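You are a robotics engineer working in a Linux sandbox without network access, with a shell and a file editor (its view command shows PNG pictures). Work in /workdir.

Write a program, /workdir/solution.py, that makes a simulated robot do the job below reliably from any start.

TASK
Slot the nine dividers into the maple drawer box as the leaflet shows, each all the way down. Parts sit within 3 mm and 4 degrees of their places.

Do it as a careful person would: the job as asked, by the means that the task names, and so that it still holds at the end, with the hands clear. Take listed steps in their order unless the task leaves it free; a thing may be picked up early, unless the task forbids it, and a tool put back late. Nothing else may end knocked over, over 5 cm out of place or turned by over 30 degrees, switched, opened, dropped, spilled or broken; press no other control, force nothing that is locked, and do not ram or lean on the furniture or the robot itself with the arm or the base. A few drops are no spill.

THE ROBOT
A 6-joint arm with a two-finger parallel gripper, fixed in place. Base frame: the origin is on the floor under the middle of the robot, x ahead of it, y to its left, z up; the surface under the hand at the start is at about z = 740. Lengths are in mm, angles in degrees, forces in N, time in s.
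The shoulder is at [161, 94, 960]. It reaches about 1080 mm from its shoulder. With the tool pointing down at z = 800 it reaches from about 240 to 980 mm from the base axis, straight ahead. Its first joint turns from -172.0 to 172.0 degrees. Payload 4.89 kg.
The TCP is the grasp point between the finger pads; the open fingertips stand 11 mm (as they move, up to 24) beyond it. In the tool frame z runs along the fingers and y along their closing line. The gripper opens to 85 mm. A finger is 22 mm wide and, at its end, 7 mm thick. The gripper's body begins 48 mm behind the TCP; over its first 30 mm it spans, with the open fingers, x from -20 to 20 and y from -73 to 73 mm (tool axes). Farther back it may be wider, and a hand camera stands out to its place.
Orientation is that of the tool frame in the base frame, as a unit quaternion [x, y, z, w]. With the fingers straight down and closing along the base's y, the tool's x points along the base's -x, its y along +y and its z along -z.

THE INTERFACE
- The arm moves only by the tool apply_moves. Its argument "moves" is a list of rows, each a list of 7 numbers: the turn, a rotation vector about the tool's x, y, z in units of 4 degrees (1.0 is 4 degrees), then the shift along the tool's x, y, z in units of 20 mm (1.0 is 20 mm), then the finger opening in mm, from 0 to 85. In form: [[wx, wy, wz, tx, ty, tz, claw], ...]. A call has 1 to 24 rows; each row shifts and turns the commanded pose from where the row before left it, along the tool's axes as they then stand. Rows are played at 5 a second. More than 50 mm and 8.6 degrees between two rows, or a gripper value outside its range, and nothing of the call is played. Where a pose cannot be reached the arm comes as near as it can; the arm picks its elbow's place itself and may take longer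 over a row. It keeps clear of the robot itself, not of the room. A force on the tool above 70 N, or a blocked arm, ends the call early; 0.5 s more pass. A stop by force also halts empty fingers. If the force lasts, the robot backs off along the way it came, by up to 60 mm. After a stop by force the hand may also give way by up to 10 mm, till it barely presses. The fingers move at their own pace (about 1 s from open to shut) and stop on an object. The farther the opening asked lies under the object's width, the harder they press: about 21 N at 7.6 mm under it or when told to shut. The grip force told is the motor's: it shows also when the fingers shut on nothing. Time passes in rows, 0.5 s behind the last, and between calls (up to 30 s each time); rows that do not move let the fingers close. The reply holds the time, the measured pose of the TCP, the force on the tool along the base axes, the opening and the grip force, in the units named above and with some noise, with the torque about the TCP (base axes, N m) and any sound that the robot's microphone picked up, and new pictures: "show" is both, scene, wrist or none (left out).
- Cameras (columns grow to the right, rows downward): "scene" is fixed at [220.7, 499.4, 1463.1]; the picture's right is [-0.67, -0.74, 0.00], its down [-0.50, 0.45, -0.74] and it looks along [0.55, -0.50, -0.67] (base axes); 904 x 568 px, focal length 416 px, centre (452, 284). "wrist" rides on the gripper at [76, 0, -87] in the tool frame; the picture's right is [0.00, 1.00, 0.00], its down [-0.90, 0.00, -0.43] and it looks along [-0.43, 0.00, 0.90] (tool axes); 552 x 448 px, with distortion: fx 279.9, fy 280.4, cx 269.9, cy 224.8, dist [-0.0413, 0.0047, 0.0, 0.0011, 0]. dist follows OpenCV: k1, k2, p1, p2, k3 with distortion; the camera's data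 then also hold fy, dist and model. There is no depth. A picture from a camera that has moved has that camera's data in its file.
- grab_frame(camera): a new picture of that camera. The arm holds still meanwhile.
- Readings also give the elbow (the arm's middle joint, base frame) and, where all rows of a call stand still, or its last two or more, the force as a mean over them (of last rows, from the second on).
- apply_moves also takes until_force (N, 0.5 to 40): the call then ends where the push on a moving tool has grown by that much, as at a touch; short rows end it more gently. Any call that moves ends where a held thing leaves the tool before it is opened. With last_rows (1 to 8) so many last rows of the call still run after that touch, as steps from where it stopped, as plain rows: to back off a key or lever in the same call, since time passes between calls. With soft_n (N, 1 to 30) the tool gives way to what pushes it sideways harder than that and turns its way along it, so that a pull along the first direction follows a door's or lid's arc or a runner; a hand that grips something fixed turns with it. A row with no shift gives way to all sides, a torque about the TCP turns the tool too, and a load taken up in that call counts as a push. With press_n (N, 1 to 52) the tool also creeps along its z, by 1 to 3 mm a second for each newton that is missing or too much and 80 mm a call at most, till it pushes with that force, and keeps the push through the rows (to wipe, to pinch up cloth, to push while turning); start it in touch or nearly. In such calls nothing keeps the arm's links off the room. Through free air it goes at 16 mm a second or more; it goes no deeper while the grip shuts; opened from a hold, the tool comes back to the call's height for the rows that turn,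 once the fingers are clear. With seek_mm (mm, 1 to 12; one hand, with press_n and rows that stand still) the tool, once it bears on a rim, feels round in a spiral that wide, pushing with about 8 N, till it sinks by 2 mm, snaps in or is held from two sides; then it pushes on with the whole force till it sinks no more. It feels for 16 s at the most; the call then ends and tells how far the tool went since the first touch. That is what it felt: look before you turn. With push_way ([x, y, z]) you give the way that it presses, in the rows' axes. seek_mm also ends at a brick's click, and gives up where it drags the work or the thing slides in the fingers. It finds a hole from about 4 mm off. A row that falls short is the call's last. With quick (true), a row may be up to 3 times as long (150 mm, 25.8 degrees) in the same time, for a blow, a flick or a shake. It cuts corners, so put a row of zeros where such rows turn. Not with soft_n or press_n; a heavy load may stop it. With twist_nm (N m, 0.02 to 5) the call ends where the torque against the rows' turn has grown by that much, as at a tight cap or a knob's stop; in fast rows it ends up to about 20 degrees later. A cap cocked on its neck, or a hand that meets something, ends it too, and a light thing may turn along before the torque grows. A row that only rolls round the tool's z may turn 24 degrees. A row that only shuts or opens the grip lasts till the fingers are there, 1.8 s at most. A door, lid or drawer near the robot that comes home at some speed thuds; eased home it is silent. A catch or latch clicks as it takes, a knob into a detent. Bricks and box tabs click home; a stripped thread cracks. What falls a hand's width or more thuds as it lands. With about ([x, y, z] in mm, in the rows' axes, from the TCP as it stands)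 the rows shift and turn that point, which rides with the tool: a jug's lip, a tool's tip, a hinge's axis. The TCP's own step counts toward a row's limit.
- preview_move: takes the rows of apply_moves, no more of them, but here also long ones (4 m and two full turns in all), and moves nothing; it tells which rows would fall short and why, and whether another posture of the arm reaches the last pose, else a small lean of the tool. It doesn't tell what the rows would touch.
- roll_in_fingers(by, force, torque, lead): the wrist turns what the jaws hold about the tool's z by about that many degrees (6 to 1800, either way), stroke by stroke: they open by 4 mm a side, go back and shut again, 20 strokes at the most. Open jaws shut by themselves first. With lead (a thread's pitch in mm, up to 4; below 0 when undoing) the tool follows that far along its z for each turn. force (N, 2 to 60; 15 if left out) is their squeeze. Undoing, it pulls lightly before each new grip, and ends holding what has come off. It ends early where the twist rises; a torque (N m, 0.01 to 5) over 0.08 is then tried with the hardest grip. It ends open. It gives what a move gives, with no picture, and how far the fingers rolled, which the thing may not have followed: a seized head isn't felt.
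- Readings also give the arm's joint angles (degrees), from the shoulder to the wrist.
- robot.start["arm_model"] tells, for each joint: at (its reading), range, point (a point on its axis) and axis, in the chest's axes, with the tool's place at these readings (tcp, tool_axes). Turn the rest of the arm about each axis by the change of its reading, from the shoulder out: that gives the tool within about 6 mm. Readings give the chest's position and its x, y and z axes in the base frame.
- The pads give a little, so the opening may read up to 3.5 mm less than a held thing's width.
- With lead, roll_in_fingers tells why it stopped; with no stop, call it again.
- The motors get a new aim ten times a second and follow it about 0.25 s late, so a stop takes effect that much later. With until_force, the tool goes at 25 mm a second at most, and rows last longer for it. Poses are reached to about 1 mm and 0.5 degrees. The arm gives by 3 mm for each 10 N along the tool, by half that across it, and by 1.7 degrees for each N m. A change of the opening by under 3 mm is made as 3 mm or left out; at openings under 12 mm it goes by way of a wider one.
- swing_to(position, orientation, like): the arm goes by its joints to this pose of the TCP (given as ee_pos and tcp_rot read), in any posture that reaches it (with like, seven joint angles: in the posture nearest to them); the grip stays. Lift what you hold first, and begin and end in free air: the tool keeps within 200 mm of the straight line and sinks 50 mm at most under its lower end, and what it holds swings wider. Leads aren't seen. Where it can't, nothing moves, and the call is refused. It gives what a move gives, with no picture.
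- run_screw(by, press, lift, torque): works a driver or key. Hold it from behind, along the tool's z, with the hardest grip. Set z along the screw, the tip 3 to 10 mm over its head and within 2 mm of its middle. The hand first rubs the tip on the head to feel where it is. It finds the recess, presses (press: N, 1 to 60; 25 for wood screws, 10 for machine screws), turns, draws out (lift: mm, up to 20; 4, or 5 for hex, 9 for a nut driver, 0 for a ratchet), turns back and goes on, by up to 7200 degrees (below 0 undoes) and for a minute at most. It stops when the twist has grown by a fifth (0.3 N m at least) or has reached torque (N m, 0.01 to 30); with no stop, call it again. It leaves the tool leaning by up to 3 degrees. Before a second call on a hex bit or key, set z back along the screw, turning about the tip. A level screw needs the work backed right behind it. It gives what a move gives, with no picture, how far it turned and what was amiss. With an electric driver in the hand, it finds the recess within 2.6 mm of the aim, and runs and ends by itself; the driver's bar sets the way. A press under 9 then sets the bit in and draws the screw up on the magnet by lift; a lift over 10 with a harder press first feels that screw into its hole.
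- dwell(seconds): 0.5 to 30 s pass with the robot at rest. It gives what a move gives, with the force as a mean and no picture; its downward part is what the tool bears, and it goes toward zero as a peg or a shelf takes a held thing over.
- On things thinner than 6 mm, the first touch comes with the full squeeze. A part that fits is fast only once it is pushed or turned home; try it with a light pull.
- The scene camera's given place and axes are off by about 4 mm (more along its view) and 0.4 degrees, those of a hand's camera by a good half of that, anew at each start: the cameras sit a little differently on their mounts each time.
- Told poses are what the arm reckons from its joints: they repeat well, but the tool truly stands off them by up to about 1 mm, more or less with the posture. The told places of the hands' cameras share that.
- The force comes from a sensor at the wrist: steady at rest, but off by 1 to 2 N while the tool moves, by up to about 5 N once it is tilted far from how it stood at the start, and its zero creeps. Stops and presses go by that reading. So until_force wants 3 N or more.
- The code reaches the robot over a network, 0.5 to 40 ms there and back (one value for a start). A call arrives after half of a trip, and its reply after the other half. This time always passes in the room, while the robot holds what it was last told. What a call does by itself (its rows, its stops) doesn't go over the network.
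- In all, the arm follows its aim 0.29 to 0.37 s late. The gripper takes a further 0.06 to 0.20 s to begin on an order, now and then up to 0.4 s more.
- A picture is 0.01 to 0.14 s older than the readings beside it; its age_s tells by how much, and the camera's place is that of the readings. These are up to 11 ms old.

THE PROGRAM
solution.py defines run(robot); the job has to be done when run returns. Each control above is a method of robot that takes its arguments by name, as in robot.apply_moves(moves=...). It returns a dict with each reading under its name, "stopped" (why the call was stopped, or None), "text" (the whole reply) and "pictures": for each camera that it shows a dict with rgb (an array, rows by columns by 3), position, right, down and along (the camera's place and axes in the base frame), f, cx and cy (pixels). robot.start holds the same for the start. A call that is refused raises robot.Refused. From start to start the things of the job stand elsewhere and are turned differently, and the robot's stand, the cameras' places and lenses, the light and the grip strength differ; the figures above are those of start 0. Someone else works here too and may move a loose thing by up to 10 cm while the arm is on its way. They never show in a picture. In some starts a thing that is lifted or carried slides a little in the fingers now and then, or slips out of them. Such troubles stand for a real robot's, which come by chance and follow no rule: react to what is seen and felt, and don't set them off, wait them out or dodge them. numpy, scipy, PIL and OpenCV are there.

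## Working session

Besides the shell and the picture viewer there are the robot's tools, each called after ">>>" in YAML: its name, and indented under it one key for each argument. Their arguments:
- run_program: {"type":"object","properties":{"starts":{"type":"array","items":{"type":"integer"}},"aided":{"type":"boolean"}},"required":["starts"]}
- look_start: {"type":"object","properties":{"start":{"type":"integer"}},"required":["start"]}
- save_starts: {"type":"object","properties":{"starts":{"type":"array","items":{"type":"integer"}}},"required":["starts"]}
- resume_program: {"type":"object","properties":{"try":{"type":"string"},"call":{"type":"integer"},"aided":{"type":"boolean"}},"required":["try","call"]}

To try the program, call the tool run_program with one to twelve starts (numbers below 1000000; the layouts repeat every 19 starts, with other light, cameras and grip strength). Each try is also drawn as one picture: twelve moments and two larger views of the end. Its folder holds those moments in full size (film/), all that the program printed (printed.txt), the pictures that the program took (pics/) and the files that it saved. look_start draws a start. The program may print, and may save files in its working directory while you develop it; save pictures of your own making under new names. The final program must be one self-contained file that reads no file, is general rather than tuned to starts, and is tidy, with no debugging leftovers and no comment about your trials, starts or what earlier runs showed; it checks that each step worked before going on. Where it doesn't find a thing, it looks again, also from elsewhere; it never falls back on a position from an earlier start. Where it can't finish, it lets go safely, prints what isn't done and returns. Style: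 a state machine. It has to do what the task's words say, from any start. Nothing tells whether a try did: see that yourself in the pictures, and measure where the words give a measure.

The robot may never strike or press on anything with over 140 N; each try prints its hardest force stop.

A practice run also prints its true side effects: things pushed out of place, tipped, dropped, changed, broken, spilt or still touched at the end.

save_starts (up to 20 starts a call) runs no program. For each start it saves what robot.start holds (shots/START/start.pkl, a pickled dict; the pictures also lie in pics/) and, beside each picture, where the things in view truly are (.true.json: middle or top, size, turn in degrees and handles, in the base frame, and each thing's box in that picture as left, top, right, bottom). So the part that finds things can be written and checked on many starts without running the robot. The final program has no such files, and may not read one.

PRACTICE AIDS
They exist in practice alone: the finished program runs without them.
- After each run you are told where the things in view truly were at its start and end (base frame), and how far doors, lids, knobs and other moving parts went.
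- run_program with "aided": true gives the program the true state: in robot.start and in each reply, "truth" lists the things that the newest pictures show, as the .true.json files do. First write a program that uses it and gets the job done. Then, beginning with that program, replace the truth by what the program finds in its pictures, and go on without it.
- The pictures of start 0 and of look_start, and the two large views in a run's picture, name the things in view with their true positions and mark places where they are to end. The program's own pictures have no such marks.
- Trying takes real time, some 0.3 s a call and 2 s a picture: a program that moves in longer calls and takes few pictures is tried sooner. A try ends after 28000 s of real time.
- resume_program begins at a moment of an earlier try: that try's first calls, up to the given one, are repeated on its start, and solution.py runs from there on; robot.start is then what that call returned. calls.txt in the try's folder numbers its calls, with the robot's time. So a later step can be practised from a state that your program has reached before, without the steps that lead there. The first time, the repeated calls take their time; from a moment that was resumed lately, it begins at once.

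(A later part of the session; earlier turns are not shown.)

```bash
cd /workdir && wc -l dev/parts/*.py && cat dev/build.py && cat dev/ed.py && cat dev/parts/10_geometry.py
```

```text
  274 dev/parts/10_geometry.py
  191 dev/parts/20_view.py
  100 dev/parts/30_drawer.py
  339 dev/parts/40_dividers.py
  174 dev/parts/50_arm.py
  359 dev/parts/60_plan.py
  493 dev/parts/70_job.py
 1930 total
import glob,sys,re
src=''.join(open(f).read() for f in sorted(glob.glob('/workdir/dev/parts/*.py')))
if len(sys.argv)>1 and sys.argv[1]=='final':
    src=''.join(l for l in src.splitlines(True) if not l.rstrip().endswith('#dev')).rstrip()+'\n'
else:
    for f in sys.argv[1:]: src+=open(f).read()
    src+='\n_TRACE=[]\ndef trace(*a): _TRACE.append(" ".join(str(np.round(x,2)) if isinstance(x,(np.ndarray,float)) else str(x) for x in a))\nnp.set_printoptions(suppress=True,linewidth=200)\n'+open('/workdir/dev/logger.py').read()
open('/workdir/solution.py','w').write(src); compile(src,'solution.py','exec'); print(len(src.splitlines()),'lines')
def ed(name,*pairs):
    p='/workdir/dev/parts/'+name+'.py'; s=open(p).read()
    for a,b in zip(pairs[::2],pairs[1::2]):
        assert s.count(a)==1,(name,s.count(a),a)
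        s=s.replace(a,b)
    open(p,'w').write(s)
"""Slot nine dividers into a drawer box, guided by the hand camera and the wrist force.

Lengths are in mm and angles in degrees.  A pose is a 4 x 4 matrix.  The drawer's frame
stands on the table under the middle of its inside: x across it, y along it away from the
white front, z up.  A divider's frame is at its middle: x along it, y through it, z to its
top edge.
"""
import collections
import enum
import functools
import itertools
from dataclasses import dataclass

import cv2
import numpy as np
from numpy.linalg import inv, norm
from scipy import ndimage
from scipy.spatial.transform import Rotation

# ------------------------------------------------------------------ the kit and its leaflet

TABLE_Z = 740.0
INSIDE = (122.0, 220.0)          # half sizes of the drawer's inside
WALL, FLOOR, RIM = 13.0, 12.0, 72.0
FRONT = ((-148.0, -251.0, 0.0), (148.0, -233.0, 98.0))
HANDLE = (((-95, -289, 53), (95, -279, 63)),
          ((-68, -279, 54), (-60, -251, 62)), ((60, -279, 54), (68, -251, 62)))
GROOVE = 7.0
SIDE_GROOVES = {-1: (145, 60, -30, -112), 1: (145, 12, -70, -145)}
END_GROOVES = (-42, 42)
THICK, HEIGHT, NOTCH = 6.0, 56.0, 7.2
ROOT = 0.5                       # a notch reaches this far beyond a divider's middle
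CHAMFER = (1.8, 3.4)

# name: length, places of the notches, edge that they open to (1 top, -1 bottom)
KINDS = {
    "first long": (446.0, (-145, -112, -30, 60, 145), 1),
    "second long": (446.0, (-145, -70, 12, 60, 145), 1),
    "full": (250.0, (-42, 42), -1),
    "medium": (181.0, (-7.5, 76.5), -1),
    "short": (97.0, (34.5,), -1),
}

# the leaflet's steps in their order: kind, x, y and turn in the drawer's frame
LEAFLET = (
    ("first long", -42.0, 0, 90), ("second long", 42.0, 0, 90), ("full", 0.0, 145, 0),
    ("medium", -34.5, 60, 0), ("medium", 34.5, -145, 180),
    ("short", -76.5, -30, 0), ("short", -76.5, -112, 0),
    ("short", 76.5, 12, 180), ("short", 76.5, -70, 180),
)


def is_long(kind):
    return kind.endswith("long")


# ------------------------------------------------------------------------- poses and shapes

X, Y, Z = np.eye(3)
FLIPS = [np.diag([x, x * z, z, 1.0]) for x in (1, -1) for z in (1, -1)]     # keep an outline
CHANCE = np.random.default_rng(0)


def pose(place=(0, 0, 0), turn=(0, 0, 0)):
    """The pose with this place and this rotation vector."""
    matrix = np.eye(4)
    matrix[:3, :3] = cv2.Rodrigues(np.radians(np.asarray(turn, float)))[0]
    matrix[:3, 3] = place
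    return matrix


def frame(place, x, z):
    """The pose with this z axis, and its x axis as near to x as can be."""
    z = unit(z)
    y = unit(np.cross(z, x))
    matrix = pose(place)
    matrix[:3, :3] = np.column_stack([np.cross(y, z), y, z])
    return matrix


def unit(vectors):
    return vectors / np.maximum(norm(vectors, axis=-1, keepdims=True), 1e-9)


def carry(matrix, points):
    return np.asarray(points, float) @ matrix[:3, :3].T + matrix[:3, 3]


def turn_of(matrix):
    return Rotation.from_matrix(matrix[:3, :3]).as_rotvec(degrees=True)


def offset(a, b):
    """Shift and turn from pose a to pose b, in a's axes."""
    step = inv(a) @ b
    return np.r_[step[:3, 3], turn_of(step)]


def nudged(matrix, step):
    return matrix @ pose(step[:3], step[3:])


def raised(matrix, height):
    return pose(Z * height) @ matrix


def grid(low, high, pitch):
    """Points that fill a block, at most a pitch apart."""
    axes = [np.linspace(a, b, int(np.ceil((b - a) / pitch)) + 1) for a, b in zip(low, high)]
    return np.stack(np.meshgrid(*axes, indexing="ij"), -1).reshape(-1, 3)


class Shape:
    """Blocks that fill a thing, and points on the edges by which it is recognised.

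    An edge is given by its ends and, for both faces that meet there, normal and width.
    """

    def __init__(self, blocks, edges=(), pitch=2.5):
        self.blocks = np.array(blocks, float)
        rows = []
        for start, end, (normal_a, width_a), (normal_b, width_b) in edges:
            run = np.subtract(end, start)
            count = max(3, int(norm(run) / pitch))
            margin = min(0.25, 2.5 / norm(run))
            for share in np.linspace(margin, 1 - margin, count):
                rows.append(np.r_[start + share * run, unit(run), normal_a, normal_b,
                                  width_a, width_b])
        rows = np.reshape(rows, (-1, 14))
        self.points, self.tangents = rows[:, :3], rows[:, 3:6]
        self.normals, self.widths = rows[:, 6:12].reshape(-1, 2, 3), rows[:, 12:]
        self.low, self.high = self.blocks[:, 0].min(0), self.blocks[:, 1].max(0)
        self.radius = norm(np.maximum(-self.low, self.high))


def spans(low, high, gaps, width):
    """The stretches from low to high that remain between gaps of this width."""
    cuts = [low, *(g + s * width / 2 for g in sorted(gaps) for s in (-1, 1)), high]
    return list(zip(cuts[::2], cuts[1::2]))


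def drawer_shape():
    (hx, hy), deep = INSIDE, RIM - FLOOR
    ox, oy = hx + WALL, hy + WALL
    blocks = [((-ox, -oy, 0), (ox, oy, FLOOR)), FRONT, *HANDLE,
              ((-ox, -oy, 0), (-hx, oy, RIM)), ((hx, -oy, 0), (ox, oy, RIM)),
              ((-ox, -oy, 0), (ox, -hy, RIM)), ((-ox, hy, 0), (ox, oy, RIM))]
    edges = []
    for side in (-1, 1):
        for out, run, half, reach, grooves in ((side * X, Y, hx, hy, SIDE_GROOVES[side]),
                                               (side * Y, X, hy, hx, END_GROOVES)):
            foot, lip = out * half + Z * FLOOR, out * half + Z * RIM
            for a, b in spans(-reach, reach, grooves, GROOVE + 6):
                edges.append((lip + a * run, lip + b * run, (Z, WALL), (-out, deep)))
                edges.append((foot + a * run, foot + b * run, (Z, 200), (-out, deep)))
            for groove, way in itertools.product(grooves, (-1, 1)):
                at = foot + run * (groove + way * GROOVE / 2)
                edges.append((at + Z * 6, at + Z * (deep - 6), (-out, GROOVE), (-out, GROOVE)))
            if out[1] >= 0:
                lip = lip + out * WALL
                edges.append((lip - reach * run, lip + reach * run, (Z, WALL), (out, RIM)))
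    (x0, y0, _), (x1, y1, top) = FRONT
    for y, out in ((y0, -Y), (y1, Y)):
        edges.append((np.r_[x0, y, top], np.r_[x1, y, top], (Z, y1 - y0), (out, top - RIM)))
    return Shape(blocks, edges, 5.0)


def divider_shape(length, notches=(), opens=1):
    hx, hy, hz = length / 2, THICK / 2, HEIGHT / 2
    run, rise = CHAMFER
    half = ((NOTCH / 2 + run, hz), (NOTCH / 2, hz - rise), (NOTCH / 2, -ROOT))
    cut = [(-x, z) for x, z in half] + list(half[::-1])
    cuts = [(notch + x, opens * z) for notch in notches for x, z in cut]
    top, bottom = (cuts[::-1], []) if opens > 0 else ([], cuts)
    outline = [(-hx, rise - hz), (run - hx, -hz), *bottom, (hx - run, -hz), (hx, rise - hz),
               (hx, hz), *top, (-hx, hz)]
    corners = np.array([(x, 0, z) for x, z in outline])
    sides = np.roll(corners, -1, 0) - corners
    faces = list(zip(np.cross(Y, unit(sides)), norm(sides, axis=1)))
    edges = []
    for number, (corner, side) in enumerate(zip(corners, sides)):
        edges.append((corner - hy * Y, corner + hy * Y, faces[number - 1], faces[number]))
        if norm(side) > 2 * NOTCH:
            edges += [(corner + out * hy, corner + side + out * hy,
                       (faces[number][0], THICK), (out, HEIGHT)) for out in (-Y, Y)]
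    whole, toothed = sorted((-opens * hz, -opens * ROOT)), sorted((opens * hz, -opens * ROOT))
    blocks = [((-hx, -hy, whole[0]), (hx, hy, whole[1]))]
    blocks += [((a, -hy, toothed[0]), (b, hy, toothed[1]))
               for a, b in spans(-hx, hx, notches, NOTCH + 2 * run)]
    return Shape(blocks, edges)


def fingertip(opening):
    """How far the fingertips stand beyond the TCP."""
    return 24 - 13 * ((opening - 10) / 75) ** 2


@functools.cache
def hand_shape(opening):
    """The gripper with its camera, in the tool's frame."""
    pad, tip = opening / 2, fingertip(opening)
    finger = [((-11, pad, tip - 38), (11, pad + 7, tip)),
              ((-11, pad, tip - 44), (11, pad + 15, tip - 10)),
              ((-19, pad, -30), (19, min(pad + 28, 73), tip - 42)),
              ((-19, pad, -34), (19, min(pad + 37, 73), -24)),
              ((-19, 0, -48), (19, min(pad + 45, 73), -32))]
    mirrored = [((x0, -y1, z0), (x1, -y0, z1)) for (x0, y0, z0), (x1, y1, z1) in finger]
    body = [((-20, -73, -80), (20, 73, -48)), ((-42, -42, -240), (42, 42, -80)),
            ((42, -25, -125), (104, 25, -78)), ((-62, -25, -122), (-42, 25, -85))]
    return Shape(finger + mirrored + body)


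DRAWER = drawer_shape()
SHAPES = {kind: divider_shape(*data) for kind, data in KINDS.items()}
BLANKS = {length: divider_shape(length) for length, _, _ in KINDS.values()}
COVERS = {length: Shape([(blank.low - 3, blank.high + 3)]) for length, blank in BLANKS.items()}


@dataclass(eq=False)
class Thing:
    shape: Shape
    pose: np.ndarray
    kind: str = ""

    def first_hit(self, eye, rays):
        """How far each ray from the eye goes till it meets the thing, in ray lengths."""
        start = carry(inv(self.pose), eye)
        rates = 1 / (rays @ self.pose[:3, :3] + 1e-12)
        nearest = np.full(rays.shape[:-1], np.inf)
        for low, high in self.shape.blocks:
            a, b = (low - start) * rates, (high - start) * rates
            enter, leave = np.minimum(a, b).max(-1), np.maximum(a, b).min(-1)
            nearest = np.where((enter < leave) & (leave > 0), np.minimum(nearest, enter), nearest)
        return nearest

    def distance(self, points):
        """How far each point lies from the thing."""
        local = carry(inv(self.pose), points)[..., None, :]
        low, high = self.shape.blocks[:, 0], self.shape.blocks[:, 1]
        return norm(np.maximum(np.maximum(low - local, local - high), 0), axis=-1).min(-1)

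    def extents(self, axes):
        """Middles and half sizes of the thing's blocks along these axes."""
        blocks = self.shape.blocks
        return (carry(self.pose, blocks.mean(1)) @ axes.T,
                np.ptp(blocks, axis=1) / 2 @ np.abs(axes @ self.pose[:3, :3]).T)

    def gap(self, other):
        """How far the two things are apart at least; below 0 where they run into each other."""
        middle = carry(inv(other.pose), self.pose[:3, 3])
        rough = norm(middle - np.clip(middle, other.shape.low, other.shape.high)) - self.shape.radius
        if rough > 30:
            return rough
        mine, theirs = self.pose[:3, :3].T, other.pose[:3, :3].T
        crosses = np.cross(mine[:, None], theirs).reshape(-1, 3)
        axes = np.vstack([mine, theirs, unit(crosses[norm(crosses, axis=1) > 0.05])])
        (middle_a, half_a), (middle_b, half_b) = self.extents(axes), other.extents(axes)
        return (np.abs(middle_a[:, None] - middle_b) - half_a[:, None] - half_b).max(-1).min()

    @property
    def lowest(self):
        middles, halves = self.extents(Z[None])
        return (middles - halves).min()

    @property
    def highest(self):
        middles, halves = self.extents(Z[None])
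        return (middles + halves).max()

    def at(self, place):
        return Thing(self.shape, place, self.kind)
```

```bash
cd /workdir && cat dev/parts/70_job.py
```

```text
# ---------------------------------------------------------------------------------- the job

# places of the hand camera round a point: the eye, the point looked at, and the camera's side
OVERHEAD = (((-80, 0, 370), (-30, 0), -X),)
ROUND = (
    ((-60, -230, 370), (-30, -300), -X), ((-40, -400, 370), (20, -400), -X),
    ((-90, -560, 330), (-40, -330), -X), ((-230, -380, 370), (-150, -350), -X),
    ((-220, -130, 370), (-190, -100), -X), ((-350, 0, 330), (-130, 0), -X),
    ((-220, 130, 370), (-190, 100), -X), ((-230, 380, 370), (-150, 350), -X),
    ((-90, 560, 330), (-40, 330), -X), ((-40, 370, 370), (20, 370), -X),
    ((-60, 200, 370), (-30, 280), -X), ((-20, 150, 330), (-20, 60), Y),
    ((-20, -150, 330), (-20, -60), -Y),
)
CLOSE = (
    ((-10, -150, 260), (0, 0), -Y), ((-170, -30, 250), (0, 0), -X),
    ((-20, 0, 280), (10, 0), -X), ((-10, 150, 260), (0, 0), Y),
)
INSPECTION = (
    ((-20, -230, 280), (-20, -60), -Y), ((-200, -100, 270), (-20, -80), -X),
    ((-200, 100, 270), (-20, 80), -X), ((-20, 230, 280), (-20, 60), Y),
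)
OUTSKIRTS = ((150, -400), (-150, -600), (-280, 0), (0, 0), (-150, 600), (150, 400))

HOVER = RIM - FLOOR + 4          # height over its seat at which a divider is lined up
ENTERED = RIM - FLOOR - 10       # height at which its ends are in their grooves
RETRIES = ((1, 0), (-1, 0), (0.5, 1), (0.5, -1), (2, 0), (-2, 0))     # along and across, after a snag
SAG = 30                         # a divider that slid may hang this much lower
PATIENCE = 24                    # visits to one state before another divider has to be seated


class State(enum.Enum):
    LOOK_ROUND = enum.auto()
    SURVEY = enum.auto()
    LOOK_CLOSER = enum.auto()
    PLAN = enum.auto()
    MAKE_ROOM = enum.auto()
    NUDGE = enum.auto()
    LOCATE = enum.auto()
    GRASP = enum.auto()
    PULL_FREE = enum.auto()
    CARRY = enum.auto()
    ALIGN = enum.auto()
    INSERT = enum.auto()
    TAKE_BACK = enum.auto()
    SET_DOWN = enum.auto()
    RELEASE = enum.auto()
    INSPECT = enum.auto()
    GIVE_UP = enum.auto()
    DONE = enum.auto()


class Job:
    """The state machine: each state is a method that acts, checks, and names the next state."""

    def __init__(self, robot):
        self.robot = robot
        self.arm = Arm(robot)
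        self.table = self.drawer = None
        self.views = []              # of the latest look round
        self.doubts = None           # places that need a closer look
        self.loose = []
        self.seated = {}             # by the leaflet's steps
        self.stands = []             # the dividers as they first stood in their racks
        self.mishaps = []            # places at which a grasp failed
        self.dead_ends = 0
        self.planner = self.transfer = self.push = self.taken = None
        self.slack = np.eye(4)
        self.snags = []
        self.visits = collections.Counter()

    def advance(self, state):
        self.visits[state, len(self.seated)] += 1
        trace("==", state.name, len(self.seated), self.arm.reply["time_s"]) #dev
        if self.visits[state, len(self.seated)] > PATIENCE:
            state = State.GIVE_UP
        try:
            return getattr(self, state.name.lower())()
        except self.robot.Refused as refusal:
            print("The robot refused a move:", refusal)
            self.arm.aim = self.arm.pose
            return State.DONE if state is State.GIVE_UP else State.TAKE_BACK

    # -- helpers

    @property
    def holding(self):
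        return (self.taken is not None and self.arm.opening == 0
                and self.transfer.grip.span / 2 < self.arm.width < self.transfer.grip.span + 4)

    def besides(self, divider):
        """All known dividers but this one."""
        return [other for other in (*self.seated.values(), *self.loose) if other is not divider]

    def open_steps(self, kind=None):
        return [step for step, (name, *_) in enumerate(LEAFLET)
                if step not in self.seated and kind in (None, name)]

    def plan_for(self, divider):
        self.planner = Planner(self.arm, self.table, self.drawer, self.besides(divider),
                               self.stands, self.mishaps)
        return self.planner

    def dead_end(self):
        """With no move to make, look again a few times before giving up."""
        self.dead_ends += 1
        return State.LOOK_ROUND if self.dead_ends < 3 else State.GIVE_UP

    def aloft(self, tool):
        """The tool's pose, raised if need be till the hand is above the things on the table."""
        ceiling = max([TABLE_Z + HAND_LEVEL, *(divider.highest + 12 for divider in self.loose)])
        return raised(tool, max(0, ceiling - Thing(hand_shape(self.arm.opening), tool).lowest))

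    def rise(self):
        if norm(self.aloft(self.arm.aim) - self.arm.aim) > 4:
            self.arm.go(self.aloft(self.arm.aim))

    def let_go(self, look=False):
        """Open the fingers, draw them off the divider and rise."""
        self.arm.rest(self.transfer.grip.opening)
        self.taken = None
        self.arm.go(self.arm.aim @ pose(-Z * APPROACH), pace=20)
        self.arm.go(self.aloft(self.arm.aim), look=look)

    def leave(self):
        """Let go of a divider that cannot be taken by this grip, and look anew."""
        self.mishaps.append(self.transfer.pick[:3, 3])
        self.let_go()
        return State.LOOK_ROUND

    def look(self, middle, stations, drawer):
        """Views of the hand camera from these places round a point on the table."""
        self.rise()
        views = []
        for eye, target, side in stations:
            tool = self.arm.viewpoint(middle + eye, middle + (*target, 0), side, backstage(drawer))
            if tool is not None and self.arm.travel(tool, 0):
                views.append(self.arm.view())
        return views

    def drawer_guesses(self):
        if self.drawer:
            yield self.drawer.pose
        scene = View(self.robot.grab_frame(camera="scene")["pictures"]["scene"])
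        yield from guess_drawer([scene, self.arm.view()])

    def see_hold(self, view):
        """Note how the divider sits in the fingers now; gives it, or None if it is not seen there."""
        transfer = self.transfer
        tool = view.pose @ inv(self.arm.camera)
        held, score = see_held(transfer.divider.at(tool @ inv(transfer.hold)), view, tool)
        trace("held", offset(tool @ inv(transfer.hold), held.pose), score, self.arm.width, truth_of(self.arm.reply, held)) #dev
        if not self.holding or score < 0.55:
            return None
        transfer.hold = inv(held.pose) @ tool
        return held

    def bear(self, tool, course=None):
        """Carry the divider to this pose of the tool; tells whether it got there, still held."""
        arrived = self.arm.go(tool, course, look=self.transfer.purpose is Purpose.SEAT)
        trace("borne", arrived, self.arm.pose[:3, 3], self.arm.width, str(self.arm.reply["stopped"])[:60], [l for l in self.arm.reply["text"].split("\n") if "heard" in l or "out of reach" in l]) #dev
        if not (self.holding and arrived): print("LOST", len(self.seated), self.transfer.purpose.name, self.arm.reply["time_s"], (self.arm.pose[:3, 3] - self.drawer.pose[:3, 3]).round(), str(self.arm.reply["stopped"])[:30], self.arm.width) #dev
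        return arrived and self.holding

    def lift(self):
        """Raise the divider to its carrying height: higher if it slid, or to see it better."""
        arm, transfer = self.arm, self.transfer
        tool = transfer.over(arm.aim)
        for _ in range(4):
            if not self.bear(tool):
                break
            if transfer.purpose is Purpose.SEAT and not self.see_hold(arm.view()):
                tool = raised(arm.aim, 20)
            elif (transfer.over(arm.aim) - arm.aim)[2, 3] > 3:
                tool = transfer.over(arm.aim)
            else:
                return True
        return False

    def see_drawer(self, view, held):
        """Note by how much the arm's reckoning is off the drawer here; tells whether it is seen."""
        first, others = view.pose, [*self.besides(held), held]
        register(view, self.drawer, others)
        self.slack = first @ inv(view.pose)
        trace("drawer", offset(first, view.pose), support(self.drawer, [view], others)) #dev
        return support(self.drawer, [view], others) > 0.6

    def tool_for(self, height):
        """The tool's pose that holds the divider this high over its seat, shifted after a snag."""
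        along, across = 0, 0
        if self.snags:
            along, across = RETRIES[(len(self.snags) - 1) % len(RETRIES)]
            along *= -self.snags[0]
        return self.slack @ self.transfer.goal @ pose((along, across, height)) @ self.transfer.hold

    # -- states

    def look_round(self):
        """Find the drawer, look at the table from all round it, and calibrate the hand camera."""
        for guess in self.drawer_guesses():
            views = self.look(guess[:3, 3], OVERHEAD, guess)
            drawer = views and find_drawer(views)
            if drawer:
                self.views = views + self.look(drawer.pose[:3, 3], ROUND, drawer.pose)
                self.drawer, self.arm.mount = calibrate(drawer, self.views, self.arm.mount)
                trace("drawer", offset(np.eye(4), self.drawer.pose), self.arm.mount, len(self.views)) #dev
                self.doubts = None
                return State.SURVEY
        return State.LOOK_ROUND

    def survey(self):
        """Tell from the views which dividers are seated, and where the others are."""
        self.loose = []
        self.seated = {step: divider.at(seats(self.drawer, step)[0])
                       for step, divider in self.seated.items()}
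        self.seated = {step: divider for step, divider in self.seated.items()
                       if see_seated(divider, self.views, [self.drawer, *self.besides(divider)])}
        for step in self.open_steps()[:1]:      # a cross divider may have slid into its seat
            kind, others = LEAFLET[step][0], [self.drawer, *self.seated.values()]
            divider = Thing(SHAPES[kind], seats(self.drawer, step)[0], kind)
            if not is_long(kind) and see_seated(divider, self.views, others):
                self.seated[step] = divider
        found, lumps = find_dividers(self.views, self.drawer, list(self.seated.values()))
        for d in found: trace("  ", d.kind, offset(self.drawer.pose, d.pose), found[d], truth_of(self.arm.reply, d)) #dev
        trace("lumps", [(len(l), (l.mean(0) - self.drawer.pose[:3, 3]).round()) for l in lumps]) #dev
        for divider in found:
            for step in self.open_steps(divider.kind):
                if any(corner_misses(divider, seat).max() < 3 for seat in seats(self.drawer, step)):
                    self.seated[step] = divider.at(seats(self.drawer, step)[0])
                    break
            else:
                self.loose.append(divider)
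        self.table = Table(self.views, self.drawer, self.loose)
        self.stands = self.stands or [divider.at(divider.pose) for divider in self.loose
                                      if is_upright(divider) and divider.gap(self.drawer) > 10]
        if self.doubts is not None:
            return State.PLAN
        self.doubts = [divider.pose[:3, 3] for divider in self.loose
                       if found[divider] < 0.8 or not is_upright(divider)]
        if len(self.seated) + len(self.loose) < len(LEAFLET):
            self.doubts += [lump.mean(0) for lump in lumps[:3]]
            if self.dead_ends or not lumps:
                self.doubts += [self.drawer.pose[:3, 3] + (x, y, 0) for x, y in OUTSKIRTS]
        return State.LOOK_CLOSER if self.doubts else State.PLAN

    def look_closer(self):
        """Add close views of what has fallen, is not clear, or may hide a missing divider."""
        for x, y, _ in self.doubts:
            self.views += self.look(np.array([x, y, TABLE_Z]), CLOSE, self.drawer.pose)
        return State.SURVEY

    def plan(self):
        """Choose a move: out of the drawer with what fell in, else on with the next step."""
        steps = self.open_steps()
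        if not steps:
            return State.INSPECT
        kind = LEAFLET[steps[0]][0]
        inside = [divider for divider in self.loose
                  if (np.abs(offset(self.drawer.pose, divider.pose)[:2]) < INSIDE).all()]

        def urgency(divider):
            return divider.kind == kind, is_upright(divider), norm(divider.pose[:2, 3])

        for divider in sorted(inside or self.loose, key=urgency, reverse=True):
            wanted, upright, _ = urgency(divider)
            planner, own_steps = self.plan_for(divider), self.open_steps(divider.kind) or steps
            self.transfer, self.push = None, planner.pressing(divider, own_steps)
            if not self.push and wanted and upright:
                self.transfer = planner.seating(divider, steps[0])
            if not (self.push or self.transfer) and (inside or wanted or not upright):
                self.transfer = planner.righting(divider, own_steps[0])
                self.push = None if self.transfer else planner.dragging(divider)
            if self.push:
                print("NUDGE", len(self.seated), divider.kind, offset(self.drawer.pose, divider.pose).round(), self.push.force, self.push.shift.round()) #dev
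                return State.NUDGE
            if self.transfer:
                trace("plan", self.transfer.purpose.name, divider.kind, "from", offset(self.drawer.pose, divider.pose), "hold", offset(np.eye(4), self.transfer.hold), "to", offset(self.drawer.pose, self.transfer.goal), self.transfer.level, self.transfer.grip.lift) #dev
                if self.transfer.purpose is not Purpose.SEAT: print(self.transfer.purpose.name, len(self.seated), divider.kind, offset(self.drawer.pose, divider.pose).round(), "scoop" * bool(self.transfer.grip.lift)) #dev
                return State.LOCATE
        return State.MAKE_ROOM if inside and self.seated else self.dead_end()

    def make_room(self):
        """Take the last seated divider out again, so that the fingers get at one that fell in."""
        step = max(self.seated)
        self.transfer = self.plan_for(self.seated[step]).righting(self.seated[step], step)
        print("MAKE ROOM", step, self.transfer and (self.transfer.purpose.name, offset(self.drawer.pose, self.transfer.goal).round().tolist())) #dev
        if not self.transfer:
            return self.dead_end()
        self.loose.append(self.seated.pop(step))
        return State.LOCATE

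    def nudge(self):
        """Bear on a divider with the shut fingertips, to press it home or to drag it."""
        arm, push = self.arm, self.push
        self.mishaps.append(push.tool[:3, 3])
        self.rise()
        if arm.travel(raised(self.aloft(push.tool), 20), 0) and arm.go(raised(push.tool, 20)):
            touched = not arm.go(raised(push.tool, -push.depth), until_force=push.force)
            trace("nudge", touched, offset(push.tool, arm.pose), arm.force) #dev
            if touched and push.shift.any():
                arm.go(pose(push.shift) @ arm.aim, pace=3.5, press_n=push.force,
                       push_way=(-Z @ arm.aim[:3, :3]).tolist())
                arm.aim = arm.pose
                trace("dragged", (arm.pose - push.tool)[:3, 3], arm.force, arm.reply["stopped"]) #dev
        return State.LOOK_ROUND

    def locate(self):
        """Look at the divider from over its grip, to see that it is still there."""
        transfer = self.transfer
        self.rise()
        tool = self.aloft(transfer.over(transfer.pick @ pose(-Z * APPROACH)))
        others = [self.drawer, *self.besides(transfer.divider)]
        seen = (self.arm.travel(tool, transfer.grip.opening)
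                and relocate(transfer.divider, self.arm.view(), others))
        if not seen:
            print("NOT THERE", len(self.seated)) #dev
            self.mishaps.append(transfer.pick[:3, 3])
            return State.LOOK_ROUND
        transfer.divider.pose = seen.pose
        return State.GRASP

    def grasp(self):
        """Feel the way to the grip and shut the fingers."""
        arm, transfer = self.arm, self.transfer
        if arm.go(transfer.pick @ pose(-Z * APPROACH)):
            arm.go(transfer.pick, until_force=6)
        trace("at pick", offset(transfer.pick, arm.pose), arm.force, str(arm.reply["stopped"])[:40]) #dev
        if norm(offset(transfer.pick, arm.pose)) < 3:
            if transfer.grip.lift:
                arm.go(raised(transfer.pick, transfer.grip.lift / 3), pace=5)
                arm.rest(0)
                trace("pinch", arm.width, arm.force) #dev
                arm.go(raised(transfer.pick, transfer.grip.lift), pace=5)
            else:
                transfer.hold = inv(transfer.divider.pose) @ arm.pose
                arm.rest(0, rows=4)
            self.taken = arm.pose, transfer.hold
            trace("grasp", arm.width, arm.force) #dev
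            if self.holding:
                self.loose.remove(transfer.divider)
                self.dead_ends = 0
                in_rack = is_upright(transfer.divider) and transfer.divider.gap(self.drawer) > 10
                return State.CARRY if in_rack else State.PULL_FREE
        print("NO GRASP", len(self.seated), arm.width, offset(transfer.pick, arm.pose).round(1)) #dev
        return self.leave()

    def pull_free(self):
        """Draw a fallen divider gently out of where it lies, by whichever way it comes."""
        arm, transfer, start = self.arm, self.transfer, self.arm.aim
        for way in self.planner.ways_out(transfer.divider):
            drawn = pose(way * PULL) @ start
            lifted = raised(drawn, max(0, (transfer.over(drawn) - drawn)[2, 3]))
            if arm.go(drawn, until_force=6) and arm.go(lifted, until_force=6):
                return State.CARRY
            print("CAUGHT", len(self.seated), way.round(1), (arm.pose - start)[:3, 3].round(), arm.width, arm.force) #dev
            arm.go(start, until_force=12)
            if not self.holding:
                break
        return self.leave()

    def carry(self):
        """Lift the divider and take it over its goal."""
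        arm, transfer = self.arm, self.transfer
        if not self.lift():
            return State.TAKE_BACK
        end = transfer.over(transfer.goal @ transfer.hold)
        course = self.planner.course(transfer, arm.aim, end, margin=6)
        if not (course and self.bear(end, course)):
            return State.TAKE_BACK
        return State.ALIGN if transfer.purpose is Purpose.SEAT else State.SET_DOWN

    def align(self):
        """Line the divider up just over its grooves."""
        arm = self.arm
        for _ in range(5):
            view = arm.view()
            held = self.see_hold(view)
            if not (held and self.see_drawer(view, held) and arm.room(self.tool_for(HOVER)) > 1
                    and self.planner.has_room(self.tool_for(0), SLIT, -2)):
                return State.TAKE_BACK
            misses = corner_misses(held, self.tool_for(HOVER) @ inv(self.transfer.hold))
            trace("misses", misses.ravel()) #dev
            lined_up = misses[:, :2].max() < 1.8 and misses[:, 2].max() < 2.5
            if not arm.go(self.tool_for(HOVER), pace=15, look=not lined_up):
                return State.TAKE_BACK
            if lined_up:
                break
        return State.INSERT

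    def insert(self):
        """Lower the divider into its grooves and on to the floor; a snag stops the tool early."""
        arm, transfer = self.arm, self.transfer
        if arm.go(self.tool_for(ENTERED), pace=5, until_force=4):
            arm.go(self.tool_for(-3), pace=5, until_force=8)
        height = (arm.pose - self.tool_for(0))[2, 3]
        trace("in", height, arm.force, str(arm.reply["stopped"])[:40]) #dev
        if not self.holding:
            return State.TAKE_BACK
        if height < 2:
            return State.RELEASE
        print("SNAG", len(self.seated), height.round(1)) #dev
        before, lower_end = transfer.hold, max(0, 2 * height - (RIM - FLOOR))
        held = (self.bear(raised(arm.aim, HOVER + 6 - min(lower_end, height)))
                and self.see_hold(arm.view()))
        self.snags.append(1 if turn_of(before @ inv(transfer.hold))[1] < 0 else -1)
        return State.ALIGN if held and len(self.snags) % 4 else State.TAKE_BACK

    def take_back(self):
        """Bring a divider that is still held back over its old place; it may hang low or be caught."""
        arm, transfer = self.arm, self.transfer
        arm.rest()
        if not self.taken or arm.width < THICK / 2:
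            self.taken = None
            return State.LOOK_ROUND
        print("TAKE BACK", len(self.seated)) #dev
        tool, hold = self.taken
        start, end = (raised(transfer.over(hand), SAG) for hand in (arm.aim, tool))
        if not (arm.go(start, until_force=6)
                and arm.go(end, next(arm.courses(start, end), None), until_force=6)):
            print("CAUGHT on the way back", (arm.pose - start)[:3, 3].round(), arm.force) #dev
            return self.leave()
        transfer.purpose, transfer.goal, transfer.hold = Purpose.DISCARD, tool @ inv(hold), hold
        return State.SET_DOWN

    def set_down(self):
        """Lower the divider till it bears; where that comes too soon, try a little to the side."""
        arm, transfer = self.arm, self.transfer
        beyond, force = (8, 8) if transfer.grip.span == THICK else (1, 4)
        aside, heights = unit(np.cross(Z, transfer.goal[:3, 0])), {}

        def lower(shift):
            tool = pose(aside * shift) @ transfer.goal @ transfer.hold
            if heights and arm.go(raised(arm.aim, 15), until_force=8):
                arm.go(raised(tool, (arm.aim - tool)[2, 3]), until_force=8)
            arm.go(raised(tool, -beyond), until_force=force)
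            heights[shift] = (arm.pose - tool)[2, 3]
            trace("down", heights[shift], arm.force, str(arm.reply["stopped"])[:40]) #dev
            return heights[shift] < 6

        if not (any(map(lower, (0, 1, -1, 2, -2))) and self.holding):
            transfer.purpose = Purpose.DISCARD
            if self.holding:
                lower(min(heights, key=lambda shift: heights[shift] + abs(shift)))
        return State.RELEASE

    def release(self):
        """Let go; of a seated divider, see from above that it stayed in its seat."""
        transfer = self.transfer
        self.let_go(look=transfer.purpose is Purpose.SEAT)
        divider = transfer.divider.at(transfer.goal)
        if transfer.purpose is Purpose.DISCARD:
            return State.LOOK_ROUND
        if transfer.purpose is not Purpose.SEAT:
            self.loose.append(divider)
            return State.PLAN
        view, others = self.arm.view(), self.besides(divider)
        self.seated[self.open_steps()[0]] = divider
        self.snags = []
        register(view, self.drawer, [divider, *others])
        seen = fit(divider, [view], (1, 1, 1, 0.5, 0.3, 0.3), [self.drawer, *others])
        trace("released", offset(divider.pose, seen.pose), np.array(matches(seen, view, [self.drawer, *others]))) #dev
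        return State.PLAN if matches(seen, view, [self.drawer, *others])[0] > 0.4 else State.LOOK_ROUND

    def inspect(self):
        """Look at the work from all sides; a divider that stands high is seated anew."""
        views = self.look(self.drawer.pose[:3, 3], INSPECTION, self.drawer.pose)
        for view in views:
            register(view, self.drawer, self.besides(None))
        for step, divider in reversed(self.seated.items()):
            seen = see_seated(divider, views, [self.drawer, *self.besides(divider)])
            if not seen:
                return State.LOOK_ROUND
            if corner_misses(seen, divider.pose)[:, 2].max() > 2.5:
                del self.seated[step]
                self.loose.append(seen)
                return State.PLAN
        print("All nine dividers are seated.")
        return State.DONE

    def give_up(self):
        """Let go safely and tell what is left to do."""
        if self.take_back() is State.SET_DOWN:
            self.set_down()
            self.let_go()
        self.rise()
        left = [LEAFLET[step][0] for step in self.open_steps()]
        print("Not done:", f"not seated are {', '.join(left)}." if left else "the last check failed.")
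        return State.DONE


def run(robot):
    job, state = Job(robot), State.LOOK_ROUND
    while state is not State.DONE:
        state = job.advance(state)
```

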